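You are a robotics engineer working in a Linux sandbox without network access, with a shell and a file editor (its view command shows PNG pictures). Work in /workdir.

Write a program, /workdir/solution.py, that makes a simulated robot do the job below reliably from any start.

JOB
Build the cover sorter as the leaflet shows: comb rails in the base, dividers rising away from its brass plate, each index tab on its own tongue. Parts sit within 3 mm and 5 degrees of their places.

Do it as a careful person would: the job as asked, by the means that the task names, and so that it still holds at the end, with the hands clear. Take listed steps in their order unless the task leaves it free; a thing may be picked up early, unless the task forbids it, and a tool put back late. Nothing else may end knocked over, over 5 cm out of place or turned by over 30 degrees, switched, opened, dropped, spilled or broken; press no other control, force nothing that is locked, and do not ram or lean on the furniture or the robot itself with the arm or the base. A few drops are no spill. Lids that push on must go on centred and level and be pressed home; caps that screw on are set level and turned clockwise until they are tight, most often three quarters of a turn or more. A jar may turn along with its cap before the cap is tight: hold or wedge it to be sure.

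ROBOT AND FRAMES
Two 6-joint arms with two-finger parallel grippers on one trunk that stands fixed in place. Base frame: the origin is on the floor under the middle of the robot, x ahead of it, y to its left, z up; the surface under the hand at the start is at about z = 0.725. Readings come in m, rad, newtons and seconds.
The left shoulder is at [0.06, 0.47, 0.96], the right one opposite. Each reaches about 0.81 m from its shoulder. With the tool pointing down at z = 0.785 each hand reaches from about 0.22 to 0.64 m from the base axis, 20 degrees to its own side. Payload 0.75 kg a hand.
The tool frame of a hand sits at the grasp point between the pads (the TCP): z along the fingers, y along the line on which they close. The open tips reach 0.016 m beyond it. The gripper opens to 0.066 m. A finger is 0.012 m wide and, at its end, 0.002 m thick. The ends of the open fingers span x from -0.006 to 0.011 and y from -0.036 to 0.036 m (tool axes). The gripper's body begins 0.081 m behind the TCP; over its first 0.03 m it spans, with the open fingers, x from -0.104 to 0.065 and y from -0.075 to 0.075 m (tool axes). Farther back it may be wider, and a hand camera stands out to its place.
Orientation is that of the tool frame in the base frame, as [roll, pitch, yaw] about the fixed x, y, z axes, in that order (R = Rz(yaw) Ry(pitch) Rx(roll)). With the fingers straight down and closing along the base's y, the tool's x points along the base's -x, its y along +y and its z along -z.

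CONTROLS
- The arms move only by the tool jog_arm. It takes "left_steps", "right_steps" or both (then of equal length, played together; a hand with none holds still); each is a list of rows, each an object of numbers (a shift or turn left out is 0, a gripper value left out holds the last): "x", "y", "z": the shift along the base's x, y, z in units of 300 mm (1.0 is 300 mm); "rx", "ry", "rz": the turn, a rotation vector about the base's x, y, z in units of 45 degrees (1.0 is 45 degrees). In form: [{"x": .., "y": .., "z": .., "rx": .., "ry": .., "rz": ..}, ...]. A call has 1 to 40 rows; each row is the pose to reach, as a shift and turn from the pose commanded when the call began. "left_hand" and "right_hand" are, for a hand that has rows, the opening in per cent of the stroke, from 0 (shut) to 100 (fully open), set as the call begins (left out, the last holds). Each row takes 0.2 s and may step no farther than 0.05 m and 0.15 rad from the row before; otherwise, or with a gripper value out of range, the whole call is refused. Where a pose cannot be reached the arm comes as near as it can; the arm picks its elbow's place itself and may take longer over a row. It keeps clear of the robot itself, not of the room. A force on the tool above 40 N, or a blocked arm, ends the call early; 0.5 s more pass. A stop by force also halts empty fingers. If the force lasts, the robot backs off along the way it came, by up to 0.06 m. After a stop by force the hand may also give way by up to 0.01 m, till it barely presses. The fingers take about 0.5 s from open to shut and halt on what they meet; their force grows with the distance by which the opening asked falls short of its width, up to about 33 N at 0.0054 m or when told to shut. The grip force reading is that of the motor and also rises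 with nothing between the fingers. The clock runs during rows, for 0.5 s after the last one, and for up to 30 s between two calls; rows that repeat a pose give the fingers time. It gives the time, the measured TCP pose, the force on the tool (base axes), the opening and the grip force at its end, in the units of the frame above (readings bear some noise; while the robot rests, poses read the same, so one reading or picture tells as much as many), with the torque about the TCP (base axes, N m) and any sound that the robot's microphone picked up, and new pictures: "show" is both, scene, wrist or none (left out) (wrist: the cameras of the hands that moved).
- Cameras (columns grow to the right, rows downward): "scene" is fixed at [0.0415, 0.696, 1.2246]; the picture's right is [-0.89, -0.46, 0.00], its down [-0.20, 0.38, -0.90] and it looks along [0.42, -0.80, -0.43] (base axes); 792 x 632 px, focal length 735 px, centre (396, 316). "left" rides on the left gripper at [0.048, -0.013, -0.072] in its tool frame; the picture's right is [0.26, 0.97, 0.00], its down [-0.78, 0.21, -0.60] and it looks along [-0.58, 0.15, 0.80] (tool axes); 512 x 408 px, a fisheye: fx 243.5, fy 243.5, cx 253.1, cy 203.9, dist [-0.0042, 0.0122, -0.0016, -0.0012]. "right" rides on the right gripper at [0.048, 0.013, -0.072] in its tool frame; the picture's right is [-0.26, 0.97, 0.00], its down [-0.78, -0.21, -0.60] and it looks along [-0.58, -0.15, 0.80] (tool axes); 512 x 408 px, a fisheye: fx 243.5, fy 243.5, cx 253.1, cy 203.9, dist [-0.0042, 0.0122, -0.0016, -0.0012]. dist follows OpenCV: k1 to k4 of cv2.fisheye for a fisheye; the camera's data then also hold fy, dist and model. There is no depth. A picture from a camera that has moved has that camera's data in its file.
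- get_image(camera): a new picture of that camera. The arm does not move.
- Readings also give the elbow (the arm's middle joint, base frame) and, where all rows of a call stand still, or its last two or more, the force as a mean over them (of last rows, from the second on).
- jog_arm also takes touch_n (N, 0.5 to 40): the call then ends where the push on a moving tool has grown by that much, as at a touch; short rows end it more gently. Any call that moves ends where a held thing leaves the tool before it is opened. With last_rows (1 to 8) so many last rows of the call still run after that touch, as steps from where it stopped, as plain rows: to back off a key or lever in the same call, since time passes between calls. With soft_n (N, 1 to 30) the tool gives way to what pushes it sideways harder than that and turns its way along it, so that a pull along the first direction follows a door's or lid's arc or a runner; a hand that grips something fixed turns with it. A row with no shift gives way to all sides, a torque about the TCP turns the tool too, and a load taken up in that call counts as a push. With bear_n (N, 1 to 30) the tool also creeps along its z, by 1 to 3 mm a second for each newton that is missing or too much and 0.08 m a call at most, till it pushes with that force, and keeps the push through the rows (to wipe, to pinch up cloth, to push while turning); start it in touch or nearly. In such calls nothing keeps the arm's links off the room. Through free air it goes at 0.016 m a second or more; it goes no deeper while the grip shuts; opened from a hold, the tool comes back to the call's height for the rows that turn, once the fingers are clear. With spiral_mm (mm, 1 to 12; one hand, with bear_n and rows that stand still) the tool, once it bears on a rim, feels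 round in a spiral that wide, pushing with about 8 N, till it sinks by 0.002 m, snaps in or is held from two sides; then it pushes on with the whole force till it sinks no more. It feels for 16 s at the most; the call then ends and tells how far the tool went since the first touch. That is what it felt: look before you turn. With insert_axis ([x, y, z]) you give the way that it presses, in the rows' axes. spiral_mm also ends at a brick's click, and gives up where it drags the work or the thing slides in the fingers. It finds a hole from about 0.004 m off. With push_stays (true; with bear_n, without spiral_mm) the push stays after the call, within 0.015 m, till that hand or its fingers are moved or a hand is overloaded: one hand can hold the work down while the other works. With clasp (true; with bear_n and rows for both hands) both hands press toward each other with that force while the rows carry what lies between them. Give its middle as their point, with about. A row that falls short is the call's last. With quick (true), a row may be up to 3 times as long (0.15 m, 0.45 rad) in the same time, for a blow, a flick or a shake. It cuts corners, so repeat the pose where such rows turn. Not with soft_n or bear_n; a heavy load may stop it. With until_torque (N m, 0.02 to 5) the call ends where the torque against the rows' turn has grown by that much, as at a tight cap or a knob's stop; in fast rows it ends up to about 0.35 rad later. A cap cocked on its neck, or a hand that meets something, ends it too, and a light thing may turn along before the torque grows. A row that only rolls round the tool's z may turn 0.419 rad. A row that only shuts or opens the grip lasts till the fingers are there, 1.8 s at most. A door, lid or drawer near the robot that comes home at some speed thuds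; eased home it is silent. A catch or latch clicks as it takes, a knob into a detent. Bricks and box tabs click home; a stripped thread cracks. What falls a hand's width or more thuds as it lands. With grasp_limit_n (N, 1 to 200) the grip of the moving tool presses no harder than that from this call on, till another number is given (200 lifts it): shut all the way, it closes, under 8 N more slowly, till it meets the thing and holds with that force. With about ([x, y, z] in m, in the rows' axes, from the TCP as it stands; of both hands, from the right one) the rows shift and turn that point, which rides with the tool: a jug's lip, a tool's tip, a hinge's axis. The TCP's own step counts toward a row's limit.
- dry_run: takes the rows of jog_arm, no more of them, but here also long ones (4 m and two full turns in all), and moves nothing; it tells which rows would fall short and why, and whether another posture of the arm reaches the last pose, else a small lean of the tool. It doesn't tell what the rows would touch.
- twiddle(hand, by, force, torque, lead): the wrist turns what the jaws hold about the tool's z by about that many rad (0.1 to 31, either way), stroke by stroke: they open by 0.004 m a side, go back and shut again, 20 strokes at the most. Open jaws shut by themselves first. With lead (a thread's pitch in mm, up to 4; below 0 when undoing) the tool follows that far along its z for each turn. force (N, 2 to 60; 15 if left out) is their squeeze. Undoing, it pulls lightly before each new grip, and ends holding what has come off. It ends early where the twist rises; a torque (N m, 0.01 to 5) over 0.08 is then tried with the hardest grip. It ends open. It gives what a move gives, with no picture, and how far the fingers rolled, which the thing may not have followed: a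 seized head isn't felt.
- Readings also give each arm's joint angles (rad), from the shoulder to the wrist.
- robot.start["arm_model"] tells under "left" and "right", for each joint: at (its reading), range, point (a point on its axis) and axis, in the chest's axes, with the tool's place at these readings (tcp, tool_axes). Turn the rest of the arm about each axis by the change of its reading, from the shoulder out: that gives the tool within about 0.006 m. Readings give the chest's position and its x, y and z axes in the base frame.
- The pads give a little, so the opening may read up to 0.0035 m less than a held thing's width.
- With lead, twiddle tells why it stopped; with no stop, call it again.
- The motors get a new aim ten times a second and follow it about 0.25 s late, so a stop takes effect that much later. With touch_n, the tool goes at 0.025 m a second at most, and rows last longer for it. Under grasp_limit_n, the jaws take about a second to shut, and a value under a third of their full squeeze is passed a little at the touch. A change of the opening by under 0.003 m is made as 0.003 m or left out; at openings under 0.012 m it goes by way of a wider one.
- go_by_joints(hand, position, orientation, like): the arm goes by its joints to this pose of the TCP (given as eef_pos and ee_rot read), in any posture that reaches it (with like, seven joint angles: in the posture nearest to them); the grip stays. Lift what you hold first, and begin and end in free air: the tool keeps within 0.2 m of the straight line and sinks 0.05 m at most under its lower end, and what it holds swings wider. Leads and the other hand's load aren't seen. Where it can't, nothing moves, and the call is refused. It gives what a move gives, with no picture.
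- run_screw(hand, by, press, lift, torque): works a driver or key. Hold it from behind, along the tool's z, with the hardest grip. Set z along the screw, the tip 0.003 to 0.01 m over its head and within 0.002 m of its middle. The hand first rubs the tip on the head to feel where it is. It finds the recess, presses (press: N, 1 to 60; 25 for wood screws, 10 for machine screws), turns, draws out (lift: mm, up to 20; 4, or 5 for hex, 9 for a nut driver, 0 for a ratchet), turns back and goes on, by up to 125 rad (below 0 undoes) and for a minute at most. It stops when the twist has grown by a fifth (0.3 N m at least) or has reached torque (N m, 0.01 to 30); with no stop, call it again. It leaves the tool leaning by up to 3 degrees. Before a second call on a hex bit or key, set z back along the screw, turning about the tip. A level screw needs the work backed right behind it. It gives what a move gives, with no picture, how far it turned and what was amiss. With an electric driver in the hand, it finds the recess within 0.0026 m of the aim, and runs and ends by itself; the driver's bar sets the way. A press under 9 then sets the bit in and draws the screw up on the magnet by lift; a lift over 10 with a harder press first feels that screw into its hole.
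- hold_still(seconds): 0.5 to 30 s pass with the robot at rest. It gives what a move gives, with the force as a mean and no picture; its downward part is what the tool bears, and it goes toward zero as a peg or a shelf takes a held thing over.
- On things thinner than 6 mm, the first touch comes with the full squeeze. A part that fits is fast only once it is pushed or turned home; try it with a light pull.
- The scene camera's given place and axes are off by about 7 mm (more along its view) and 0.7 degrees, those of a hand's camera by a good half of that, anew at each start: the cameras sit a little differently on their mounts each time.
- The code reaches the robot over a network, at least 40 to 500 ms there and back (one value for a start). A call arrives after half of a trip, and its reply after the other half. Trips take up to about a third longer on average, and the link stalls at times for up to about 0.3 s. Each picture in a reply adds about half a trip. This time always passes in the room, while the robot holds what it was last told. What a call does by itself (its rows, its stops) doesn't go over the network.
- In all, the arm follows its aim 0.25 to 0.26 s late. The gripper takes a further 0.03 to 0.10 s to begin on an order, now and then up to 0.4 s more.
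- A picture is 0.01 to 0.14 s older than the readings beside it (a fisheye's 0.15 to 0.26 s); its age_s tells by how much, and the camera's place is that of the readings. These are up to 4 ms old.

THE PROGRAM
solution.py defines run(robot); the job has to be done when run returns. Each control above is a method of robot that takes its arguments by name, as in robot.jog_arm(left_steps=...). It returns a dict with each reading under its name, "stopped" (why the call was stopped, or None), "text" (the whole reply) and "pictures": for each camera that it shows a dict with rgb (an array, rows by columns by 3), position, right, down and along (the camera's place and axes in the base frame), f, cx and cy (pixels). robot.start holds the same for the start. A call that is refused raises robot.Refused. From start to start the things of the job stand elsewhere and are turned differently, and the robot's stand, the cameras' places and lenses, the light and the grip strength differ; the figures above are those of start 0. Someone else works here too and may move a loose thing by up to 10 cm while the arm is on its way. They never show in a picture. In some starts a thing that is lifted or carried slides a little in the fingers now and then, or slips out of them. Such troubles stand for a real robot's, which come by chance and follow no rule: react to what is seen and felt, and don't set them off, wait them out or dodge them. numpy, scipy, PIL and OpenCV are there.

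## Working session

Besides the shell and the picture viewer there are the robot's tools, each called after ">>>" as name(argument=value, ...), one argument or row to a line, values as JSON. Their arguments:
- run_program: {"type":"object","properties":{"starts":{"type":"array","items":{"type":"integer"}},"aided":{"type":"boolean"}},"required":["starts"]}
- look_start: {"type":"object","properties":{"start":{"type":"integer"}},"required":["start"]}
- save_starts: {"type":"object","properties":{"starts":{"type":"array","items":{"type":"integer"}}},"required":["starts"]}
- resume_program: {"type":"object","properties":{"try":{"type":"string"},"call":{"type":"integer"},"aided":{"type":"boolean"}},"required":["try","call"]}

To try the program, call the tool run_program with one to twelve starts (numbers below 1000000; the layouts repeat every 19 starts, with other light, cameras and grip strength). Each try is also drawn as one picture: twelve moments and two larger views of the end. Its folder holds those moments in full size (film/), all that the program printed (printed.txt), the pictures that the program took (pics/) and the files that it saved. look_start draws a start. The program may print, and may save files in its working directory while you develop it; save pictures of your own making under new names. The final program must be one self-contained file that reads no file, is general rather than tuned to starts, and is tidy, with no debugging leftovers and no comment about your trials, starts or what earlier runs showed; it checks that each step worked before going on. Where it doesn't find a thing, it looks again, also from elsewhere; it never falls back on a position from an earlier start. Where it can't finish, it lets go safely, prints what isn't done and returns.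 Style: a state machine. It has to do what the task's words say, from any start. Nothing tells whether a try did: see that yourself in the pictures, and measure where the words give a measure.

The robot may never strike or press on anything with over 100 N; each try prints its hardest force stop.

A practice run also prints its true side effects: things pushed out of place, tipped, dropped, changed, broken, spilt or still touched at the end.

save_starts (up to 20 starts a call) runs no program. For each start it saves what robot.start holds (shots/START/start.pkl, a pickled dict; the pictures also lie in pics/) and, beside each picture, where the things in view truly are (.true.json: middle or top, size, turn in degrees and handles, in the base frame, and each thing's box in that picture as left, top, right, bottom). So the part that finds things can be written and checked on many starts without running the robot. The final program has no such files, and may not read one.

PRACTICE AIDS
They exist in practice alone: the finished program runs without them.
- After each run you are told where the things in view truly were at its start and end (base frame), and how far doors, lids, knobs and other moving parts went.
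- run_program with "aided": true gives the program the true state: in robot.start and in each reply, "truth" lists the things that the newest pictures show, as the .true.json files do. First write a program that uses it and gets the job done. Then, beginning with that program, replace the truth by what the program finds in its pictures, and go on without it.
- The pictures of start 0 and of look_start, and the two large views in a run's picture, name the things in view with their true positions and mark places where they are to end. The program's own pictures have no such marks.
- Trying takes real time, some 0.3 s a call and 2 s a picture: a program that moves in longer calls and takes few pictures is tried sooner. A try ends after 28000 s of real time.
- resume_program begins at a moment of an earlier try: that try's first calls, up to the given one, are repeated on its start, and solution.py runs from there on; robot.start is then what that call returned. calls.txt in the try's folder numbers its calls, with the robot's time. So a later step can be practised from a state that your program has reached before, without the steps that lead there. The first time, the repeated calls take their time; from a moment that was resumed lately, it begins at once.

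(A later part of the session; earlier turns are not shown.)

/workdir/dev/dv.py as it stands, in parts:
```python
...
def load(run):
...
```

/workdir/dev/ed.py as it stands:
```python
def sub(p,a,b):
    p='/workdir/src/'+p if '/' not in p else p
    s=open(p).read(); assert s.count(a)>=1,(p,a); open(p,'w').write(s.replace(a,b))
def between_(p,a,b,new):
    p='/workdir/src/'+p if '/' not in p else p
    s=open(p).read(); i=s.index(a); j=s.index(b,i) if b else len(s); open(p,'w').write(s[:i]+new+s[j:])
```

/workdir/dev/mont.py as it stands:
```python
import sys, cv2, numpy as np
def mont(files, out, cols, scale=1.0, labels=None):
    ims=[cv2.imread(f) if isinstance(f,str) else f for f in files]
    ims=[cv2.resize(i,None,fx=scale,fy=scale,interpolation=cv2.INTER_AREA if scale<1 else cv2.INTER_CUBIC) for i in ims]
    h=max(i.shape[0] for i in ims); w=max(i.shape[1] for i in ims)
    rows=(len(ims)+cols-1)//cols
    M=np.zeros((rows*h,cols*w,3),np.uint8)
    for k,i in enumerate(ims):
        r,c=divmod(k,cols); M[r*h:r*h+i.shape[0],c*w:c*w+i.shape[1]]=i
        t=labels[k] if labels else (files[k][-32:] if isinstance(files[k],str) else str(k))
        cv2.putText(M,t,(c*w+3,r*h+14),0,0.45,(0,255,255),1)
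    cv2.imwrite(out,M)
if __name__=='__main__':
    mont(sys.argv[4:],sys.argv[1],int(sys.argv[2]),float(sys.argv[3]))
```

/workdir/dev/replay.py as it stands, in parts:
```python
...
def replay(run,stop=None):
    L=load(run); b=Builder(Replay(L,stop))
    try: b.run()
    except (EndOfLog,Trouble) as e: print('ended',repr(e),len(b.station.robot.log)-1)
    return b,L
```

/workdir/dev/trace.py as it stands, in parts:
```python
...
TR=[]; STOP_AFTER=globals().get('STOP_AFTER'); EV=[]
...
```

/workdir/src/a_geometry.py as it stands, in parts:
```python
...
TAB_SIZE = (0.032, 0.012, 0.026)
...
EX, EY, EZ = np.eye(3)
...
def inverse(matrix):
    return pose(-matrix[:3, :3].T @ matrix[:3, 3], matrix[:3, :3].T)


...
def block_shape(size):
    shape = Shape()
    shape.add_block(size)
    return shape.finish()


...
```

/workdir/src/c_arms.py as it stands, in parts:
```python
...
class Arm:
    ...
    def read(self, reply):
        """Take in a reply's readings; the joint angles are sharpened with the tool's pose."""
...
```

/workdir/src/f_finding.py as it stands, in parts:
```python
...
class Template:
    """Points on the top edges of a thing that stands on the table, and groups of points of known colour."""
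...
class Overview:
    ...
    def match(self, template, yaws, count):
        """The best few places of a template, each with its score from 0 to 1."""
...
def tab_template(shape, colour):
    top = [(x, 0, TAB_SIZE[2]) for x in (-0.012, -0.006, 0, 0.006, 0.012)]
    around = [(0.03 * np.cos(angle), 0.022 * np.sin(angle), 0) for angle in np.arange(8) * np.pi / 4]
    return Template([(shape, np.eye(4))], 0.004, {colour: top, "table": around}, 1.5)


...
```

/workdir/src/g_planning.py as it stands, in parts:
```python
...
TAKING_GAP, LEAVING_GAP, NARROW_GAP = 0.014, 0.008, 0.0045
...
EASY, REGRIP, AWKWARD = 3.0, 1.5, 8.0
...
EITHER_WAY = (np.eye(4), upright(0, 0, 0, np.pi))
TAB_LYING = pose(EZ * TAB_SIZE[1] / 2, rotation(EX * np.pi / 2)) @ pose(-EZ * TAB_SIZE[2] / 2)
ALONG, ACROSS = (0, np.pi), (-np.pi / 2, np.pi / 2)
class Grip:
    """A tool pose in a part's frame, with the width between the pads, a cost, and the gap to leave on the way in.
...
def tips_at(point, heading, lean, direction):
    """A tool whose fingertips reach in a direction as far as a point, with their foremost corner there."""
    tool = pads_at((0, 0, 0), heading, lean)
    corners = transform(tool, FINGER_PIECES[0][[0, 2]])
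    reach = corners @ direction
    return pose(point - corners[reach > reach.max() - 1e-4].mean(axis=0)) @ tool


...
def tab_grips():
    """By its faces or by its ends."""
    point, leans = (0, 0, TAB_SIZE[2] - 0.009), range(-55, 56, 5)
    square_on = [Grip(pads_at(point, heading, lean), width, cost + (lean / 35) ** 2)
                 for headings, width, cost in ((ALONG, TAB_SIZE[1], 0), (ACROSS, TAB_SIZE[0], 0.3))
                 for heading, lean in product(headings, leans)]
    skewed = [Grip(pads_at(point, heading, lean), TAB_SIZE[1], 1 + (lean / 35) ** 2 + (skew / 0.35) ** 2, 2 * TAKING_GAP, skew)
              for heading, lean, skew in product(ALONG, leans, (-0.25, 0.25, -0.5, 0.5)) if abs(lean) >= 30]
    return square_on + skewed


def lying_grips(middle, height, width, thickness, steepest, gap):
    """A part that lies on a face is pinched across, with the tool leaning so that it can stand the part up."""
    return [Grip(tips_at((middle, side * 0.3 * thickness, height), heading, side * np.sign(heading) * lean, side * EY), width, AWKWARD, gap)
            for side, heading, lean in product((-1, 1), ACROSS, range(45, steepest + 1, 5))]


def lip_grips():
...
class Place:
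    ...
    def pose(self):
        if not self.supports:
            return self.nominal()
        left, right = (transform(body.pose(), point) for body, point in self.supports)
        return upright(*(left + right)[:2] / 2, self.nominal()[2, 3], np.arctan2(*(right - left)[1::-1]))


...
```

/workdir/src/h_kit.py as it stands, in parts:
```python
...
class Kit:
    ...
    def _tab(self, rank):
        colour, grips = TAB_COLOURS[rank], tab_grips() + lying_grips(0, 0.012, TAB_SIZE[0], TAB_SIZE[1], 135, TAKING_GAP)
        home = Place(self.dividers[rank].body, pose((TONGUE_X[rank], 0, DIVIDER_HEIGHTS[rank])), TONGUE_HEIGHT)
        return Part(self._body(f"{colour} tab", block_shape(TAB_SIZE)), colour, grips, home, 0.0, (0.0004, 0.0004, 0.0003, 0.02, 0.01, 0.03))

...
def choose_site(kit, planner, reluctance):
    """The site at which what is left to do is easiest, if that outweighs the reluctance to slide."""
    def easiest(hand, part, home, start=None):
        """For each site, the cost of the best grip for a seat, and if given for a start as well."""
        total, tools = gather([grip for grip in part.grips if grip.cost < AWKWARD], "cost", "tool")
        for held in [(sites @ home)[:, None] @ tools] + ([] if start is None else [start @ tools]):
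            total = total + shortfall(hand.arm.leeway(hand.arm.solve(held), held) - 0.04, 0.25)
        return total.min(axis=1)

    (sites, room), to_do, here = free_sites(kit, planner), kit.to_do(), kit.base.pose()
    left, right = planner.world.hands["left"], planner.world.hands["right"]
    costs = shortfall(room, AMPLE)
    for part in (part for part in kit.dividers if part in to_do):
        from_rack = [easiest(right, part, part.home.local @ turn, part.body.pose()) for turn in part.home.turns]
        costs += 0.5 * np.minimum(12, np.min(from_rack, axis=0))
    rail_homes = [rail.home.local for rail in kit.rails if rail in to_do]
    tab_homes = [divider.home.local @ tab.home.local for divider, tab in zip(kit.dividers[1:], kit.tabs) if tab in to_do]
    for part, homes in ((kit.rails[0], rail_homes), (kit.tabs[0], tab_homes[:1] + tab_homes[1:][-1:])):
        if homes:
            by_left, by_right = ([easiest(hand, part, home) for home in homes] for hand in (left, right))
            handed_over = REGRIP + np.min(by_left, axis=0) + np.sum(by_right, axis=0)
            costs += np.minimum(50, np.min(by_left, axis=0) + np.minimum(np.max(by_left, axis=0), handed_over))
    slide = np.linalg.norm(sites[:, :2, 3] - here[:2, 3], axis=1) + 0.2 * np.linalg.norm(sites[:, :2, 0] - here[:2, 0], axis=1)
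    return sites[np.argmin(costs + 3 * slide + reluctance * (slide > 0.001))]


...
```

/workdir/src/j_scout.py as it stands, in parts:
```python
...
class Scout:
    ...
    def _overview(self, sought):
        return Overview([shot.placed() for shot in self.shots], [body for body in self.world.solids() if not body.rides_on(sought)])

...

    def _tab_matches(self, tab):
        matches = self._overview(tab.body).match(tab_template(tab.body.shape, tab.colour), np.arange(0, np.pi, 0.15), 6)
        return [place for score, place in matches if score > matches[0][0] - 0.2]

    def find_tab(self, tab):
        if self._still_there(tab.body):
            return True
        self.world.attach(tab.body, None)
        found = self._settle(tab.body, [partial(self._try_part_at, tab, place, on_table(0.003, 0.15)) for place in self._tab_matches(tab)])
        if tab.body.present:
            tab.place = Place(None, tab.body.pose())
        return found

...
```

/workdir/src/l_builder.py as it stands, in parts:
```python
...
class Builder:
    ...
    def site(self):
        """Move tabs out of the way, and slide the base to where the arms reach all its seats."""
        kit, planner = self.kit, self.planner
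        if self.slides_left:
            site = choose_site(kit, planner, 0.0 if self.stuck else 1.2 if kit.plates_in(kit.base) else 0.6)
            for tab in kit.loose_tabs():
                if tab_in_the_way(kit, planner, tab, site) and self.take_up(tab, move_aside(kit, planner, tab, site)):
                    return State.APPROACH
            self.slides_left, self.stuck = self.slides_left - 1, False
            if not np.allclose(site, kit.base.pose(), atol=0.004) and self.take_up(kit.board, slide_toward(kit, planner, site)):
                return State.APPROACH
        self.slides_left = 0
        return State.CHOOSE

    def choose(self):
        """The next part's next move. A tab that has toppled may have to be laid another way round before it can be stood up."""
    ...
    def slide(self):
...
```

```bash
cd /workdir; grep -v "^[0-9]* [0-9]*    \(   fit\|bring\|steady\|look\|base\)" runs/022_start44/trace.txt | grep -v "GRASP\|SEAT ->\|CARRY -> \|SITE -> CHOOSE\|RELEASE -> \|LIFT -> \|RECOVER" | cut -c1-220 | tail -90; grep -n "def between" -A14 src/a_geometry.py
```

```text
444 966 CHOOSE -> APPROACH green tab left grip [-5.7 0.0 21.0][ 0.42  0.   -0.91] cost 0.9 home True goal [432.3 -57.9 845.3] -91
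476 1040 CHOOSE -> APPROACH blue tab left grip [3.5 -0.0 23.0][ 0.  0. -1.] cost 1.6 home False goal [349.7 26.7 811.7] -91
502 1104 CHOOSE -> APPROACH blue tab right grip [4.0 -0.0 22.7][-0.09  0.   -1.  ] cost 0.0 home True goal [459.3 -87.5 856.8] -91
530 1168 CHOOSE -> APPROACH purple tab left grip [3.5 -0.0 23.0][ 0.  0. -1.] cost 1.6 home False goal [349.5 26.5 812.4] -91
545 1209 LIFT TROUBLE Trouble('the purple tab has slipped out of the fingers')
565 1255 SURVEY -> SEARCH base [404.4 -43.9 725.0] -90.9
573 1298    search purple tab [525.0 342.0 725.0] True [0.82 0.9  0.87] [524.3 342.0 731.3] up [0.82 0.57 0.02]
573 1298 SEARCH -> SITE 
573 1298 CHOOSE -> APPROACH purple tab left grip [0.0 11.6 17.2][-0.   -0.91 -0.42] cost 11.7 home False goal [404.3 -30.1 834.4] 89
602 1373 CHOOSE -> APPROACH purple tab right grip [-0.0 -3.5 23.0][ 0.  0. -1.] cost 0.4 home True goal [486.8 -115.6 867.8] -91
626 1434 CHOOSE -> APPROACH red tab left grip [-3.5 0.0 23.0][ 0.  0. -1.] cost 0.0 home True goal [349.2 26.0 812.0] -91
640 1471 LIFT TROUBLE Trouble('the red tab has slipped out of the fingers')
660 1518 SURVEY -> SEARCH base [404.1 -44.4 724.9] -90.8
667 1553    search red tab [360.0 369.0 725.0] True [0.88 0.9  0.89] [354.5 369.9 730.6] up [0.91 0.4  0.03]
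667 1553 SEARCH -> SITE 
667 1553 CHOOSE -> APPROACH red tab left grip [0.0 11.1 18.5][-0.   -0.87 -0.5 ] cost 11.7 home False goal [403.9 -30.8 834.4] 89
701 1632 CHOOSE -> APPROACH red tab right grip [-0.0 -4.0 22.7][ 0.    0.09 -1.  ] cost 0.4 home True goal [349.0 25.8 812.3] -91
736 1708 CHOOSE -> APPROACH orange tab left grip [3.5 -0.0 23.0][ 0.  0. -1.] cost 0.1 home True goal [376.9 -2.5 823.3] 89
750 1748 LIFT TROUBLE Trouble('the orange tab has slipped out of the fingers')
770 1794 SURVEY -> SEARCH base [404.2 -44.7 725.0] -90.9
776 1825    search orange tab [333.0 -543.0 725.0] False [0.41 0.37 0.38] [491.3 269.3 803.4] up [0.   0.29 0.96]
785 1874    search orange tab [491.3 269.3 803.4] False [0. 0. 0.] [491.2 269.4 803.4] up [0.   0.29 0.96]
793 1919    search orange tab [336.0 -516.0 725.0] False [0. 0. 0.] [491.2 269.4 803.4] up [0.   0.29 0.96]
793 1919 SEARCH TROUBLE Trouble('the orange tab is not found')
812 1979 SURVEY -> SEARCH base [404.3 -44.7 724.9] -90.9
819 2015    search orange tab [336.0 -513.0 725.0] False [0. 0. 0.] [491.2 269.3 803.4] up [0.   0.29 0.96]
828 2063    search orange tab [491.3 269.3 803.4] False [0. 0. 0.] [491.3 269.3 803.4] up [0.   0.29 0.96]
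834 2096    search orange tab [477.0 135.0 725.0] True [0.91 0.93 0.93] [484.0 154.4 730.9] up [-0.16 -0.99  0.01]
834 2096 SEARCH -> SITE 
834 2096 CHOOSE TROUBLE Trouble('the orange tab cannot be brought to its place')
853 2157 SURVEY -> SEARCH base [404.3 -44.8 724.9] -90.9
853 2157 SEARCH -> SITE 
853 2157 SITE -> APPROACH base right grip [18.4 -83.6 73.1][-0.09 -0.01 -1.  ] cost 3.7 home False goal [389.3 -44.8 725.0] -91
872 2205 SLIDE -> SITE base [391.3 -44.9 725.9] -91.3
872 2205 SITE -> APPROACH base right grip [18.4 -83.7 73.2][-0.09 -0.01 -1.  ] cost 3.7 home False goal [391.3 -44.9 725.0] -91
890 2244 SLIDE -> SITE base [390.9 -45.5 725.3] -91.4
890 2244 SITE -> APPROACH base right grip [18.4 -83.7 73.2][-0.09 -0.01 -1.  ] cost 3.7 home False goal [390.9 -45.5 725.0] -91
911 2288 SLIDE -> SITE base [391.0 -45.9 725.0] -91.4
911 2288 SITE -> APPROACH base right grip [18.4 -83.8 73.2][-0.09 -0.01 -1.  ] cost 3.7 home False goal [391.0 -45.9 725.0] -91
928 2325 SLIDE -> SITE base [391.0 -45.8 725.2] -91.4
928 2325 CHOOSE TROUBLE Trouble('the orange tab cannot be brought to its place')
947 2377 SURVEY -> SEARCH base [390.9 -46.1 725.2] -91.4
947 2377 SEARCH -> SITE 
947 2377 SITE -> APPROACH base right grip [18.4 -83.8 73.2][-0.09 -0.01 -1.  ] cost 3.7 home False goal [375.9 -34.1 725.0] -91
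968 2428 SLIDE -> SITE base [375.2 -37.2 725.3] -93.5
968 2428 SITE -> APPROACH base left grip [10.4 -83.8 73.2][ 0.09 -0.01 -1.  ] cost 3.7 home False goal [375.2 -37.2 725.0] -93
987 2478 SLIDE -> SITE base [375.0 -37.7 725.2] -93.5
987 2478 SITE -> APPROACH base left grip [10.4 -83.8 73.2][ 0.09 -0.01 -1.  ] cost 3.7 home False goal [375.0 -37.7 725.0] -93
1006 2518 SLIDE -> SITE base [374.8 -37.6 724.9] -93.6
1006 2518 CHOOSE TROUBLE Trouble('the orange tab cannot be brought to its place')
1024 2561 SURVEY -> SEARCH base [374.9 -37.8 725.0] -93.6
1024 2561 SEARCH -> SITE 
1024 2561 SITE -> APPROACH base left grip [10.3 -83.8 73.2][ 0.09 -0.01 -1.  ] cost 3.7 home False goal [374.9 -37.8 725.0] -94
1042 2613 SLIDE -> SITE base [374.9 -37.8 725.1] -93.6
1042 2613 CHOOSE TROUBLE Trouble('the orange tab cannot be brought to its place')
1060 2660 SURVEY -> SEARCH base [375.0 -37.5 725.0] -93.6
1060 2660 SEARCH -> SITE 
1060 2660 CHOOSE TROUBLE Trouble('the orange tab cannot be brought to its place')
1079 2717 SURVEY -> SEARCH base [375.0 -37.6 724.9] -93.6
1079 2717 SEARCH -> SITE 
1079 2717 SITE -> APPROACH base left grip [10.3 -83.8 73.2][ 0.09 -0.01 -1.  ] cost 3.7 home False goal [375.0 -37.6 725.0] -94
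1097 2768 SLIDE -> SITE base [374.9 -37.5 725.0] -93.6
1097 2768 SITE -> APPROACH base left grip [10.3 -83.9 73.2][ 0.09 -0.01 -1.  ] cost 3.7 home False goal [374.9 -37.5 725.0] -94
1116 2809 SLIDE -> SITE base [374.8 -37.8 725.0] -93.6
1116 2809 SITE -> APPROACH base left grip [10.3 -83.9 73.2][ 0.09 -0.01 -1.  ] cost 3.7 home False goal [374.8 -37.8 725.0] -94
1135 2850 SLIDE -> SITE base [374.8 -37.7 725.3] -93.5
1135 2850 SITE -> APPROACH base left grip [10.3 -83.9 73.2][ 0.09 -0.01 -1.  ] cost 3.7 home False goal [374.8 -37.7 725.0] -94
1154 2889 SLIDE -> SITE base [374.8 -38.2 725.1] -93.6
1154 2889 CHOOSE TROUBLE Trouble('the orange tab cannot be brought to its place')
1172 2936 SURVEY -> SEARCH base [374.9 -37.7 725.0] -93.6
1172 2936 SEARCH -> SITE 
1172 2936 SITE -> APPROACH base left grip [10.3 -83.9 73.2][ 0.09 -0.01 -1.  ] cost 3.7 home False goal [374.9 -37.7 725.0] -94
1192 2989 SLIDE -> SITE base [375.0 -37.7 725.0] -93.6
1192 2989 SITE -> APPROACH base left grip [10.2 -83.9 73.2][ 0.09 -0.01 -1.  ] cost 3.7 home False goal [375.0 -37.7 725.0] -94
1210 3028 SLIDE -> SITE base [375.1 -37.7 725.1] -93.6
1210 3028 CHOOSE TROUBLE Trouble('the orange tab cannot be brought to its place')
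1228 3078 SURVEY -> SEARCH base [375.2 -37.7 725.0] -93.6
1228 3078 SEARCH -> SITE 
1228 3078 CHOOSE TROUBLE Trouble('the orange tab cannot be brought to its place')
1247 3135 SURVEY -> SEARCH base [375.2 -37.8 725.0] -93.6
1247 3135 SEARCH -> SITE 
1247 3135 CHOOSE TROUBLE Trouble('the orange tab cannot be brought to its place')
1266 3195 SURVEY -> SEARCH base [375.2 -37.8 724.9] -93.6
1266 3195 SEARCH -> SITE 
1266 3195 CHOOSE TROUBLE Trouble('the orange tab cannot be brought to its place')
1285 3256 SURVEY -> SEARCH base [375.3 -37.8 724.9] -93.6
1285 3256 SEARCH -> SITE 
1285 3256 CHOOSE TROUBLE Trouble('the orange tab cannot be brought to its place')
1285 3256 LET_GO -> FINISH 
1286 3273 FINISH -> DONE 
90:def between(start, end, longest_shift, longest_turn, fewest=1):
91-    """Evenly spaced poses on the straight way from one pose to another, without the first."""
92-    shift, turn = end[:3, 3] - start[:3, 3], rotation_vector(end[:3, :3] @ start[:3, :3].T)
93-    count = max(fewest, 1 + int(max(np.linalg.norm(shift) / longest_shift, np.linalg.norm(turn) / longest_turn)))
94-    return [pose(start[:3, 3] + shift * part, rotation(turn * part) @ start[:3, :3])
95-            for part in np.arange(1, count + 1) / count]
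96-
97-
98-def in_own_axes(matrix, spreads):
99-    """The spreads of shifts and turns, given in a frame's parent's axes, roughly in its own."""
100-    return np.sqrt(np.square(np.reshape(spreads, (2, 3))) @ matrix[:3, :3] ** 2).ravel()
101-
102-
103-def frame_twists(matrix):
104-    """Columns: the world twists of shifts along and turns about a frame's own axes."""
```

```bash
cd /workdir; cat dev/rs.py dev/replay.py dev/ed.py; cat src/f_finding.py
```

```text
# offline: replay a run's log with current src and tracing; python dev/rs.py RUN [stop] > trace
import sys
exec(open('/workdir/dev/dv.py').read()); exec(open('/workdir/dev/trace.py').read()); exec(open('/workdir/dev/replay.py').read())
t=time.time(); b,L=replay(sys.argv[1],int(sys.argv[2]) if len(sys.argv)>2 else None); print('\n'.join(TR)); print('cpu',time.time()-t)
# offline replay of a logged run with the current sources: exec after dv.py
class EndOfLog(Exception): pass
class Replay:
    class Refused(Exception): pass
    def __init__(s,L,stop=None): s.L=L; s.start=L[0][2]; s.log=[L[0]]; s.stop=stop or len(L)
    def __getattr__(s,name):
        def call(**k):
            if len(s.log)>=s.stop: raise EndOfLog()
            e=s.L[len(s.log)]
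            if e[0]!=name or ('show' in e[1])!=('show' in k): raise EndOfLog('diverged at %d: %s vs %s'%(len(s.log),e[0],name))
            s.log.append(e)
            if 'refused' in e[2]: raise s.Refused(e[2]['refused'])
            return e[2]
        return call
def replay(run,stop=None):
    L=load(run); b=Builder(Replay(L,stop))
    try: b.run()
    except (EndOfLog,Trouble) as e: print('ended',repr(e),len(b.station.robot.log)-1)
    return b,L
def sub(p,a,b):
    p='/workdir/src/'+p if '/' not in p else p
    s=open(p).read(); assert s.count(a)>=1,(p,a); open(p,'w').write(s.replace(a,b))
def between_(p,a,b,new):
    p='/workdir/src/'+p if '/' not in p else p
    s=open(p).read(); i=s.index(a); j=s.index(b,i) if b else len(s); open(p,'w').write(s[:i]+new+s[j:])


# --------------------------------------------------------------------------------------
# Finding things: templates are slid and turned over a grid that covers the table
# --------------------------------------------------------------------------------------
CELL = 0.003
GRID = np.dstack(np.meshgrid(np.arange(0.12, 0.84, CELL), np.arange(-0.57, 0.63, CELL), indexing="ij"))


def grid_at(height):
    return np.dstack([GRID, np.full(GRID.shape[:2], TABLE_Z + height)])


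def grid_lookup(values, points):
    cells = np.rint((points[..., :2] - GRID[0, 0]) / CELL).astype(int)
    return values[np.clip(cells[..., 0], 0, len(GRID) - 1), np.clip(cells[..., 1], 0, GRID.shape[1] - 1)]


class Template:
    """Points on the top edges of a thing that stands on the table, and groups of points of known colour."""

    def __init__(self, placed_shapes, spacing, probes, blur):
        edges = []
        for shape, local in placed_shapes:
            on_top = (shape.normals_a[:, 2] > 0.9) & (shape.strides >= spacing)
            on_top &= shape.points[:, 2] > shape.bounds[1, 2] - 0.011
            edges.append(np.c_[transform(local, shape.points[on_top]), shape.directions[on_top] @ local[:3, :3].T])
        edges = np.concatenate(edges)
        self.edges = [(edge[:3], np.arctan2(edge[4], edge[3])) for edge in edges]
        self.probes, self.blur = probes, blur
        self.room = 0.8 * placed_shapes[0][0].bounds[1, :2].min()


class Overview:
    """Some pictures, laid over the grid at any height; where known things stand, nothing else is sought."""

    UNSEEN = 0.3

    def __init__(self, pictures, known=()):
        self.pictures, self.known = pictures, known
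        self.room = np.min([np.ones(GRID.shape[:2])] + [
            body.shape.distance(transform(inverse(body.pose()), grid_at(0.015)), 0.1) for body in known], axis=0)
        self.maps = {}

    def _blend(self, height, fits):
        """The mean over the pictures, the sharper ones counting more, of some measures of the cells' pixels."""
        points, total, weight = grid_at(height), 0.01 * self.UNSEEN, np.full(GRID.shape[:2], 0.01)
        for picture in self.pictures:
            pixels, seen = picture.view(points, self.known)
            along_x, along_y = np.gradient(pixels, axis=(0, 1))
            sharpness = np.abs(along_x[..., 0] * along_y[..., 1] - along_x[..., 1] * along_y[..., 0])
            seen &= sharpness > 0.8
            values = fits(picture, pixels[seen], along_x[seen], along_y[seen])
            layers = np.zeros((len(values), *seen.shape), np.float32)
            layers[:, seen] = values * sharpness[seen]
            total, weight = total + layers, weight + seen * sharpness
        return (total / weight).astype(np.float32)

    def colour_map(self, height, colour):
        key = (round(height, 3), colour)
        if key not in self.maps:
            self.maps[key] = self._blend(key[0], lambda picture, pixels, *_: [picture.likeness(colour, pixels)])[0]
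        return self.maps[key]

    def edge_map(self, height, angle, blur):
        """How well each cell fits an edge that runs at about this angle."""
        def fits(picture, pixels, along_x, along_y):
            tangents = [np.cos(turn) * along_x + np.sin(turn) * along_y for turn in np.arange(8) * np.pi / 8]
            return [np.exp(-0.5 * (picture.edge_distance(pixels, tangent[:, ::-1] * (-1, 1)) / blur) ** 2) for tangent in tangents]

        key = (round(height, 3), blur)
        if key not in self.maps:
            self.maps[key] = self._blend(key[0], fits)
        return self.maps[key][int(np.rint(angle * 8 / np.pi)) % 8]

    def match(self, template, yaws, count):
        """The best few places of a template, each with its score from 0 to 1."""
        rows, columns = GRID.shape[:2]
        scores = np.zeros((len(yaws), rows, columns), np.float32)
        for score, yaw in zip(scores, yaws):
            turn = rotation(EZ * yaw)
            edges = [(point, self.edge_map(point[2], angle + yaw, template.blur)) for point, angle in template.edges]
            colours = [[(point, self.colour_map(point[2], colour)) for point in points] for colour, points in template.probes.items()]
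            score += self.room > template.room
            for group in [edges] + colours:
                total = np.zeros_like(score)
                for point, values in group:
                    i, j = np.rint((turn @ point)[:2] / CELL).astype(int)
                    total[max(0, -i):rows - max(0, i), max(0, -j):columns - max(0, j)] += \
                        values[max(0, i):rows - max(0, -i), max(0, j):columns - max(0, -j)]
                score *= total / len(group)
        found = []
        for _ in range(count):
            k, i, j = np.unravel_index(scores.argmax(), scores.shape)
            found.append((scores[k, i, j] ** (1 / (1 + len(template.probes))), upright(*GRID[i, j], TABLE_Z, yaws[k])))
            scores[np.abs(wrap(yaws - yaws[k])) < 0.5, max(0, i - 4):i + 5, max(0, j - 4):j + 5] = 0
        return found


def piece_template(placed_shapes, colour):
    """A board, with the plates of a colour that stand in it."""
    (board, _), *plates = placed_shapes
    tops = [transform(local, (x, 0, shape.boxes[0, 1, 2])) for shape, local in plates for x in (np.arange(6) - 2.5) * SLOT_PITCH]
    bare = [(x, y, 1) * board.bounds[1] for x in (-0.7, 0, 0.7) for y in (-0.8, 0, 0.8)]
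    return Template(placed_shapes, 0.016, {colour: tops or bare}, 3.0)


def tab_template(shape, colour):
    top = [(x, 0, TAB_SIZE[2]) for x in (-0.012, -0.006, 0, 0.006, 0.012)]
    around = [(0.03 * np.cos(angle), 0.022 * np.sin(angle), 0) for angle in np.arange(8) * np.pi / 4]
    return Template([(shape, np.eye(4))], 0.004, {colour: top, "table": around}, 1.5)


class Tabletop:
    """What pictures tell of the table apart from the kit: its front edge, free room and clutter.

    Clutter is taken to be the taller the broader it is. White is sunlit table, unless it adjoins broad clutter.
    """

    def __init__(self, pictures, solids):
        points = grid_at(0.0)
        seen, green, white, plain = np.zeros((4, *GRID.shape[:2]))
        for picture in pictures:
            pixels, in_view = picture.view(points, solids)
            in_view &= np.linalg.norm(points - picture.eye[:3, 3], axis=2) < 0.62
            colours = picture.lookup(picture.smooth, pixels)
            bleached = (colours.min(axis=2) > GLARE - 35) & (colours[..., 1] < colours[..., ::2].max(axis=2) + 4)
            seen += in_view
            green += in_view & ~bleached & (picture.likeness("table", pixels) > 0.3)
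            white += in_view & bleached
            plain += in_view & (picture.lookup(picture.edge_distances().min(axis=0), pixels) > 2.5)
        green, bare, plain, seen = green > 0.4 * seen, green + white > 0.4 * seen, plain > 0.4 * seen, seen > 0
        self.edge = GRID[np.argmax(green.sum(axis=1) > 0.3 * green.sum(axis=1).max()), 0, 0]
        under_kit = np.any([body.shape.distance(transform(inverse(body.pose()), points), 0.02) < 0.02
                            for body in solids], axis=0)
        on_table = GRID[..., 0] > self.edge + 0.01
        clutter, rough, other = (cv2.morphologyEx((seen & on_table & ~under_kit & ~kind).astype(np.uint8), cv2.MORPH_OPEN, square(4))
                                 for kind in (bare, plain, green))
        broad = cv2.morphologyEx(cv2.morphologyEx(clutter, cv2.MORPH_CLOSE, square(15)), cv2.MORPH_OPEN, square(12))
        clutter |= other & cv2.dilate(broad, square(41))
        inside = CELL * cv2.distanceTransform(cv2.morphologyEx(clutter, cv2.MORPH_CLOSE, square(9)), cv2.DIST_L2, 3)
        heights = cv2.dilate(np.where(inside > 0, np.minimum(0.02 + 2 * inside, 0.28), 0), square(5))
        behind_tall_things = np.maximum.accumulate(heights * (heights > 0.14), axis=0)
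        self.heights = TABLE_Z + np.maximum(heights, behind_tall_things)
        free = on_table & (seen | under_kit) & (clutter | rough == 0)
        self.room = CELL * cv2.distanceTransform(free.astype(np.uint8), cv2.DIST_L2, 3)


# --------------------------------------------------------------------------------------
# Finding a part that has fallen: many poses are tried on what the known things leave unexplained
# --------------------------------------------------------------------------------------
LEVELS = TABLE_Z + np.array((0, BASE_SIZE[2], RAIL_RACK_SIZE[2], DIVIDER_RACK_SIZE[2]))


class Remainder:
    """A picture without the edges of the known things, with how far off those things are."""

    def __init__(self, picture, known, colour):
        self.picture, self.usable = copy(picture), picture.usable
        pixels = np.dstack(np.meshgrid(np.arange(picture.width), np.arange(picture.height)))
        rays, explained = picture.rays(pixels.reshape(-1, 2)), np.zeros_like(picture.usable)
        self.colour, self.depth = picture.likeness(colour, pixels), np.full(explained.shape, np.inf)
        for body in known:
            eye = inverse(body.pose()) @ picture.eye
            self.depth = np.minimum(self.depth, body.shape.depth(eye[:3, 3], rays @ eye[:3, :3].T).reshape(explained.shape))
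            on_edges, seen = picture.view(transform(body.pose(), body.shape.points), known)
            explained[tuple(np.rint(on_edges[seen]).astype(int).T[::-1])] = 1
        self.picture.leave_out(explained, 1)

    def _view(self, seen_from, points, *normals):
        """For each pose, the pixels of a shape's points, and how squarely their faces are seen."""
        placed = transform_by_each(seen_from, points)
        pixels, distances = self.picture.project(placed), np.linalg.norm(placed, axis=2)
        facing = np.max([-(placed * (normal @ np.swapaxes(seen_from[:, :3, :3], 1, 2))).sum(axis=2) for normal in normals], axis=0)
        in_front = (distances < self.picture.lookup(self.depth, pixels) + 0.004) & (self.picture.lookup(self.usable, pixels) > 0)
        return pixels, in_front * np.maximum(facing, 0) / distances

    def support(self, shape, poses, blur):
        """How much of a shape's edges and colour the picture bears out at each pose, less what it does not."""
        seen_from, some = inverse(self.picture.eye) @ poses, shape.strides >= np.ptp(shape.points[:, 0]) / 14
        pixels, seen = self._view(seen_from, shape.points[some], shape.normals_a[some], shape.normals_b[some])
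        further = self.picture.project(transform_by_each(seen_from, shape.points[some] + 0.001 * shape.directions[some]))
        fit = np.exp(-0.5 * (self.picture.edge_distance(pixels, (further - pixels)[..., ::-1] * (-1, 1)) / blur) ** 2)
        edges = ((fit - 0.4) * (seen > 0) * self.picture.lookup(self.picture.usable, pixels)).mean(axis=1)
        points, normals = shape.face_points()
        areas = np.abs(normals) @ (1 / np.ptp(shape.bounds, axis=0))
        pixels, seen = self._view(seen_from, points, normals)
        return edges + 0.5 * ((self.picture.lookup(self.colour, pixels) - 0.4) * seen) @ areas / areas.sum()


def tumbled(shape, pivot, point, shifts, yaws, rolls, levels):
    """Poses of a shape that is rolled about its length and turned, with a pivot near a point, and rests on a level."""
    poses = np.tile(np.eye(4), (len(yaws), 1, 1))
    poses[:, :3, :3] = axis_rotation(2, yaws) @ axis_rotation(0, rolls)
    poses[:, :3, 3] = point + (axis_rotation(2, yaws) @ shifts[..., None])[..., 0] - poses[:, :3, :3] @ pivot
    poses[:, 2, 3] += levels - transform_by_each(poses, shape.corners())[..., 2].min(axis=1)
    return poses


def likeliest_poses(shape, poses, remainders, known, random):
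    """From many guesses, the few poses that fit best, clear of the table and the known things."""
    middle, sizes = shape.bounds.mean(axis=0), np.ptp(shape.bounds, axis=0)
    levers = np.r_[np.ones(3), np.sqrt(sizes @ sizes - sizes ** 2) / 2]
    outline = shape.points[shape.strides >= sizes[0] / 14]
    for blur in 7 * 0.8 ** np.arange(10):
        scores = np.mean([remainder.support(shape, poses, blur) for remainder in remainders], axis=0)
        placed = transform_by_each(poses, outline)
        gaps = np.min([placed[..., 2] - TABLE_Z] + [body.shape.distance(transform(inverse(body.pose()), placed), 0.002)
                                                    for body in known], axis=0)
        poses = poses[np.argsort(-scores + 0.5 * (gaps < -0.001).mean(axis=1))]
        reach, best = transform_by_each(poses[:600], shape.corners()), []
        for k in range(len(reach)):
            if len(best) < 80 and (np.abs(reach[best] - reach[k]).max(axis=(1, 2)) > 0.0012 * blur).all():
                best.append(k)
        poses = poses[best]
        steps = random.standard_normal((len(poses) * 20, 6)) * 0.0006 * blur / levers
        poses = np.r_[poses, np.repeat(poses, 20, axis=0) @ pose(middle) @ np.array([nudge(step) for step in steps]) @ pose(-middle)]
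    return poses[:3]
```

```bash
cd /workdir; cat dev/dv.py; cat > dev/t30.py <<'E'
# replay with hooks, pickle the builder at the entry of given states/calls: python dev/t30.py RUN hooks(comma) calls...
import sys,pickle,copyreg
exec(open('/workdir/dev/dv.py').read())
for h in sys.argv[2].split(','):
    if h!='-': exec(open('/workdir/dev/%s.py'%h).read())
exec(open('/workdir/dev/trace.py').read()); exec(open('/workdir/dev/replay.py').read())
calls=[int(x) for x in sys.argv[3:]]
class Pk(pickle.Pickler):
    def persistent_id(s,o): return 'robot' if isinstance(o,Replay) else None
def hook(name):
    f=getattr(Builder,name)
    def g(s):
        n=len(s.station.robot.log)-1
        if n in calls:
            with open('/tmp/b_%s_%d_%s.pkl'%(sys.argv[1],n,name),'wb') as o: Pk(o).dump(s)
            print('saved',n,name,flush=True)
        return f(s)
    g.__name__=name
    setattr(Builder,name,g)
for n in('search','choose','site','survey'): hook(n)
t=time.time(); b,L=replay(sys.argv[1],max(calls)+2); print('\n'.join(TR[-5:])); print('cpu',time.time()-t)
E
cp -r src /tmp/src_022; (OMP_NUM_THREADS=1 timeout 560 python dev/t30.py 022_start44 e12a,e12 770 812 834 > /tmp/t30.out 2>&1; tail /tmp/t30.out | cut -c1-200)
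```

```text
# dev helpers: load src, build a world from truth, overlays
import glob, pickle, json, sys, time
for _f in sorted(glob.glob('/workdir/src/*.py')): exec(compile(open(_f).read(),_f,'exec'))
sys.path.insert(0,'/workdir/dev')
from mont import mont
np.set_printoptions(precision=4,suppress=True,linewidth=190)
class _Pic(dict):
    def __getitem__(s,k):
        v=dict.__getitem__(s,k); return cv2.imdecode(v,1) if k=='rgb' and v.ndim<3 else v
def load(run):
    f=open(sorted(glob.glob(f'/workdir/runs/{run}*'))[0]+'/log.pkl','rb'); L=[]
    while True:
        try: e=pickle.load(f)
        except Exception: break
        L+=e if isinstance(e,list) else [e]
    for e in L:
        if e[2].get('pictures'): e[2]['pictures']={c:_Pic(p) for c,p in e[2]['pictures'].items()}
    return L
def overlay(w,pic,cam,bodies=None,z=2,mask=True):
    im=cv2.resize(pic.rgb[...,::-1].copy(),None,fx=z,fy=z,interpolation=cv2.INTER_CUBIC)
    if mask:
        cs,_=cv2.findContours(cv2.resize(pic.usable,None,fx=z,fy=z,interpolation=cv2.INTER_NEAREST),cv2.RETR_LIST,cv2.CHAIN_APPROX_SIMPLE); cv2.drawContours(im,cs,-1,(0,0,255),1)
    s=Sighting(pic,cam,bodies if bodies is not None else [b for b in w.solids() if len(b.shape.points)],w.solids(),spacing=5)
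    for u in s.pixels: cv2.circle(im,tuple((((u+.5)*z-.5)*8).round().astype(int)),7,(255,255,0),-1,cv2.LINE_AA,3)
    return im
def rectify(pic,Tc,M,xr,yr,res):
    xs=np.arange(xr[0],xr[1],res); ys=np.arange(yr[1],yr[0],-res)
    P=xs[None,:,None]*EX+ys[:,None,None]*EY
    U=pic.project(transform(inverse(Tc)@M,P)).astype(np.float32)
    return cv2.remap(np.ascontiguousarray(pic.rgb[...,::-1]),U[...,0],U[...,1],cv2.INTER_CUBIC)
def rep(r): return ' '.join(f'{b.name}:{a:.2f}/{n}' for b,(a,n) in r.items() if n>=12)
def true_things(seed):
    T={}
    for c in ['scene','left','right']:
        for t in json.load(open(f'/workdir/shots/{seed%19}/pics/000_{c}.true.json'))['things']: T[(t['name'],tuple(t['centre']))]=t
    return list(T.values())
def tpose(t): return upright(t['centre'][0],t['centre'][1],t['foot_top_z'][0],np.radians(t['yaw']))
def truth_world(start,seed,racks=True):
    arms={h:Arm(h,start) for h in('left','right')}; w=World(arms); T=true_things(seed); B={}
    for h,H in w.hands.items():
        H.camera=w.add(h+'cam',None,inverse(arms[h].forward(arms[h].joints))@Picture(start['pictures'][h]).given_pose,H,MOUNT_SPREAD)
        f=w.add('fingers',finger_shape(H.arm.opening),np.eye(4),H,[2e-4]*3+[1e-3]*3); f.present=False; w.fr=w.observe(Picture(start['pictures'][h]),H.camera,[f])
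    B['base']=w.add('base',base_shape(),tpose([t for t in T if 'base' in t['name']][0]),None,on_table(.0005,.006))
    R=[tpose(t) for t in T if 'rail' in t['name']]; c=(R[0][:3,3]+R[1][:3,3])/2
    B['rrack']=w.add('rrack',block_shape(RAIL_RACK_SIZE),upright(c[0],c[1],TABLE_Z,yaw_of(R[0])),None,on_table(.0005,.006))
    for k,s in enumerate((-1,1)): B[f'rail{k}']=w.add(f'rail{k}',rail_shape(),pose((0,s*RAIL_RACK_PITCH/2,RACK_FLOOR)),B['rrack'],(.001,.001,.0002,.005,.001,.003))
    D=[tpose(t) for t in T if 'divider' in t['name']]; c=np.mean([d[:3,3] for d in D],0)
    B['drack']=w.add('drack',block_shape(DIVIDER_RACK_SIZE),upright(c[0],c[1],TABLE_Z,yaw_of(D[0])),None,on_table(.0005,.006))
    for k,r in enumerate(RACK_ORDER): B[f'd{r}']=w.add(f'd{r}',divider_shape(r),pose((0,(k-3)*DIVIDER_RACK_PITCH,RACK_FLOOR)),B['drack'],(.001,.001,.0002,.005,.001,.003))
    for t in T:
        if 'tab' in t['name']: n=t['name'].split()[0]; B[n]=w.add(n,block_shape(TAB_SIZE),tpose(t),None,on_table(.0005,.006))
    for b in B.values(): b.present=True
    return arms,w,B
saved 834 choose
choose: the orange tab cannot be brought to its place
saved 834 survey
ended EndOfLog() 835
834 2096 SEARCH -> SITE 
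834 2096 SITE -> CHOOSE 
834 2096 CHOOSE TROUBLE Trouble('the orange tab cannot be brought to its place')
834 2096 RECOVER -> SURVEY 
835 2116 SURVEY TROUBLE EndOfLog()
cpu 298.88960218429565
```

```bash
cd /workdir; ls -la /tmp/b_022*; cat >> dev/dv.py <<'E'
def unpick(path):
    class U(pickle.Unpickler):
        def persistent_load(s,pid): return None
    return U(open(path,'rb')).load()
E
cat > /tmp/x1.py <<'E'
exec(open('/workdir/dev/dv.py').read()); exec(open('/workdir/dev/trace.py').read())
for n in (770,812):
    b=unpick('/tmp/b_022_start44_%d_search.pkl'%n); tab=b.kit.tabs[1]; sc=b.scout
    m=sc._overview(tab.body).match(tab_template(tab.body.shape, tab.colour), np.arange(0, np.pi, 0.15), 14)
    print(n,[(round(float(s),2),np.round(p[:2,3],3).tolist()) for s,p in m])
    if n==770:
        ims=[cv2.resize(s.picture.rgb[...,::-1].copy(),None,fx=1,fy=1) for s in sc.shots[:6]]
        cv2.imwrite('/tmp/a.png',np.vstack([np.hstack(ims[:3]),np.hstack(ims[3:6])]))
E
OMP_NUM_THREADS=1 python /tmp/x1.py
```

```text
-rw-r--r-- 1 agent agent  94609220 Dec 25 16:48 /tmp/b_022_start44_770_search.pkl
-rw-r--r-- 1 agent agent  94617764 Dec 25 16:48 /tmp/b_022_start44_812_search.pkl
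-rw-r--r-- 1 agent agent 193123718 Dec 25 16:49 /tmp/b_022_start44_834_choose.pkl
-rw-r--r-- 1 agent agent 193123718 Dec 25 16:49 /tmp/b_022_start44_834_site.pkl
-rw-r--r-- 1 agent agent 193123635 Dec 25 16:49 /tmp/b_022_start44_834_survey.pkl
770 [(0.55, [0.333, -0.543]), (0.51, [0.336, -0.516]), (0.49, [0.333, -0.528]), (0.49, [0.558, -0.141]), (0.47, [0.342, -0.513]), (0.47, [0.477, 0.144]), (0.46, [0.33, -0.519]), (0.46, [0.477, 0.144]), (0.45, [0.519, -0.132]), (0.45, [0.54, -0.123]), (0.44, [0.621, -0.147]), (0.44, [0.558, -0.069]), (0.44, [0.336, -0.567]), (0.44, [0.351, -0.513])]
812 [(0.51, [0.336, -0.513]), (0.48, [0.477, 0.135]), (0.47, [0.477, 0.141]), (0.47, [0.561, -0.036]), (0.47, [0.336, -0.522]), (0.46, [0.561, -0.057]), (0.46, [0.336, -0.519]), (0.46, [0.333, -0.537]), (0.45, [0.333, -0.516]), (0.45, [0.354, 0.459]), (0.45, [0.369, 0.459]), (0.44, [0.522, -0.12]), (0.44, [0.618, -0.537]), (0.44, [0.342, 0.441])]
```

View /tmp/a.png

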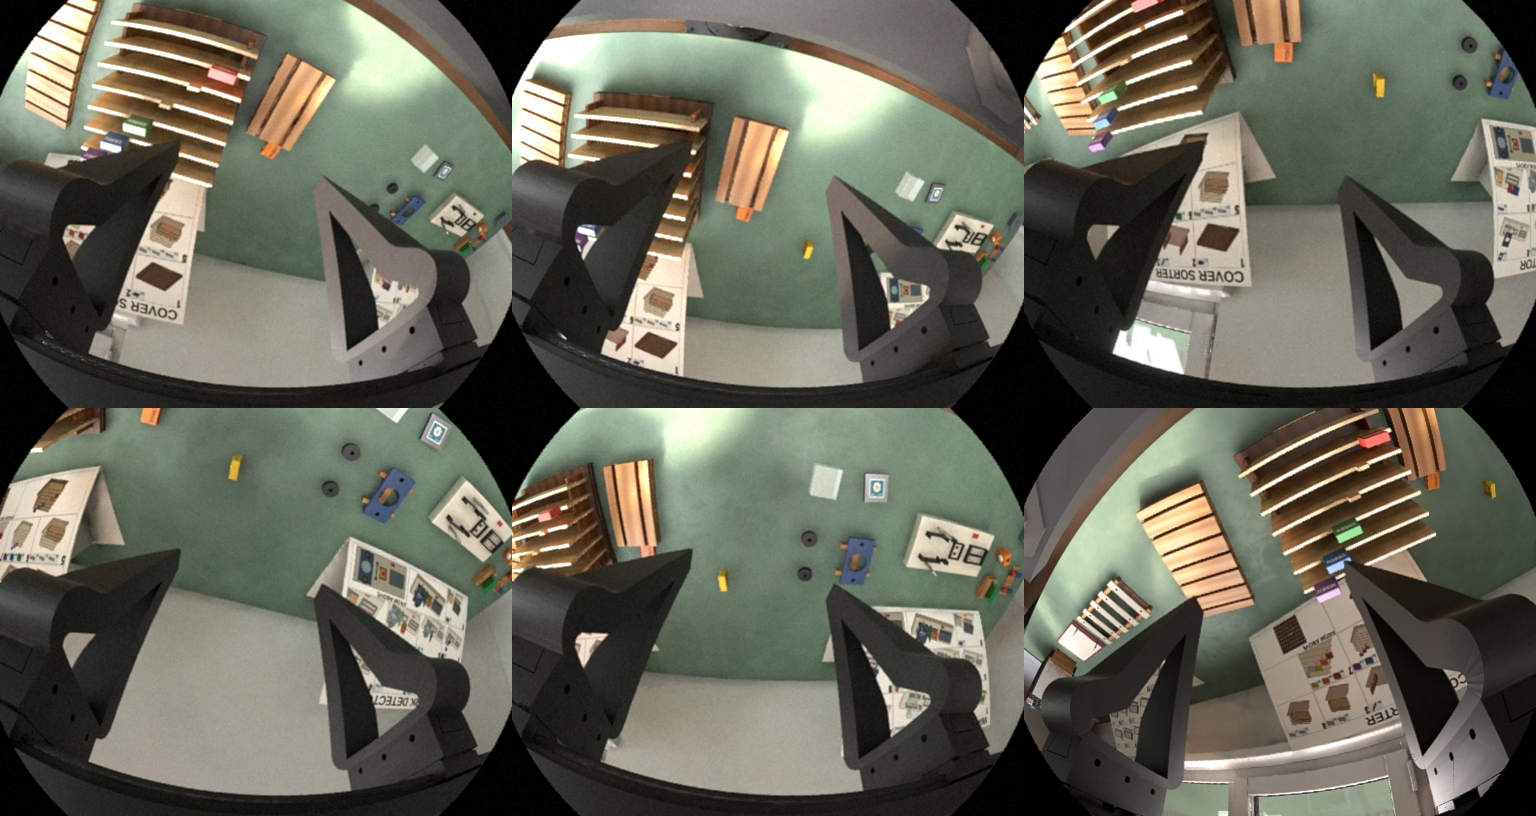

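```bash
cd /workdir; cat > /tmp/p1.py <<'E'
exec(open('/workdir/dev/ed.py').read())
sub('f_finding.py','''def tab_template(shape, colour):
    top = [(x, 0, TAB_SIZE[2]) for x in (-0.012, -0.006, 0, 0.006, 0.012)]
    around = [(0.03 * np.cos(angle), 0.022 * np.sin(angle), 0) for angle in np.arange(8) * np.pi / 4]
    return Template([(shape, np.eye(4))], 0.004, {colour: top, "table": around}, 1.5)
''','''def tab_template(colour, lying):
    length, width, height = np.take(TAB_SIZE, (0, 2, 1) if lying else (0, 1, 2))
    top = [(x, 0, height) for x in (-0.012, -0.006, 0, 0.006, 0.012)]
    around = [(0.03 * np.cos(angle), 0.022 * np.sin(angle), 0) for angle in np.arange(8) * np.pi / 4]
    return Template([(block_shape((length, width, height)), np.eye(4))], 0.004, {colour: top, "table": around}, 1.5)
''')
between_('j_scout.py','    def _tab_matches','    def find_tab','''    def _tab_matches(self, tab):
        """Places that look like a tab; one that was lost may also be lying, and is likelier near where it was."""
        overview, lost = self._overview(tab.body), tab.lost_at is not None
        matches = [(score - lost * 0.3 * np.linalg.norm((place - tab.body.pose())[:2, 3]), place) for lying in {False, lost}
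                   for score, place in overview.match(tab_template(tab.colour, lying), np.arange(0, np.pi, 0.15), 6)]
        matches.sort(key=lambda match: -match[0])
        return [place for score, place in matches if score > matches[0][0] - 0.2]

''')
sub('g_planning.py','''    return square_on + skewed
''','''    return square_on + skewed


def toppled_tab_grips():
    """By its ends, or else by its top and its bottom, which serves only to lay it elsewhere."""
    flat = [Grip(face @ inverse(TAB_LYING) @ tips_at(EZ * 0.003, heading, lean, -EZ), TAB_SIZE[2], AWKWARD + (lean / 35) ** 2)
            for face, heading, lean in product(EITHER_WAY, ALONG, range(-40, 41, 10))]
    return lying_grips(0, 0.012, TAB_SIZE[0], TAB_SIZE[1], 135, TAKING_GAP) + flat
''')
sub('h_kit.py','''tab_grips() + lying_grips(0, 0.012, TAB_SIZE[0], TAB_SIZE[1], 135, TAKING_GAP)''','''tab_grips() + toppled_tab_grips()''')
sub('h_kit.py','''    return sites[np.argmin(costs + 3 * slide + reluctance * (slide > 0.001))]
''','''    best = np.argmin(costs + 3 * slide + reluctance * (slide > 0.001))
    return sites[best] if slide[best] > 0.001 else here
''')
sub('l_builder.py','''if not np.allclose(site, kit.base.pose(), atol=0.004) and self''','''if not np.allclose(site, kit.base.pose()) and self''')
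E
python /tmp/p1.py; grep -n "tab_template" src/*.py dev/t2*.py; cat > /tmp/x1.py <<'E'
exec(open('/workdir/dev/dv.py').read()); exec(open('/workdir/dev/trace.py').read())
for n in (770,812):
    b=unpick('/tmp/b_022_start44_%d_search.pkl'%n); tab=b.kit.tabs[1]; sc=b.scout
    print(n,[(np.round(p[:2,3],3).tolist()) for p in sc._tab_matches(tab)])
    m=sc._overview(tab.body).match(tab_template(tab.colour,True), np.arange(0, np.pi, 0.15), 8)
    print(n,[(round(float(s),2),np.round(p[:2,3],3).tolist()) for s,p in m])
b=unpick('/tmp/b_022_start44_834_choose.pkl'); tab=b.kit.tabs[1]; tab.grips=tab_grips()+toppled_tab_grips()
t=time.time(); print(tab.body.pose())
try: print(b.choose(), TR[-1])
except Trouble as e: print(e)
print(time.time()-t)
E
OMP_NUM_THREADS=1 python /tmp/x1.py
```

```text
src/f_finding.py:108:def tab_template(colour, lying):
src/j_scout.py:172:                   for score, place in overview.match(tab_template(tab.colour, lying), np.arange(0, np.pi, 0.15), 6)]
770 [[0.483, 0.141], [0.483, 0.141], [0.486, 0.144], [0.477, 0.144]]
770 [(0.65, [0.483, 0.141]), (0.62, [0.483, 0.141]), (0.57, [0.486, 0.144]), (0.49, [0.333, -0.528]), (0.48, [0.333, -0.534]), (0.48, [0.336, -0.528]), (0.46, [0.486, 0.141]), (0.45, [0.333, -0.531])]
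812 [[0.483, 0.141], [0.483, 0.141], [0.486, 0.144], [0.477, 0.135], [0.486, 0.141], [0.477, 0.141]]
812 [(0.62, [0.483, 0.141]), (0.59, [0.483, 0.141]), (0.56, [0.486, 0.144]), (0.47, [0.33, -0.528]), (0.47, [0.486, 0.141]), (0.47, [0.336, -0.528]), (0.46, [0.333, -0.531]), (0.45, [0.564, -0.054])]
[[ 0.9865 -0.0054  0.1637  0.4798]
 [-0.1637 -0.0054  0.9865  0.1288]
 [-0.0045 -1.     -0.0062  0.731 ]
 [ 0.      0.      0.      1.    ]]
State.APPROACH -1 2096 CHOOSE -> APPROACH orange tab left grip [-3.5 -13.0 13.0][ 0.  1. -0.] cost 20.6 home False goal [429.2 339.2 731.0] 135
7.818215608596802
```

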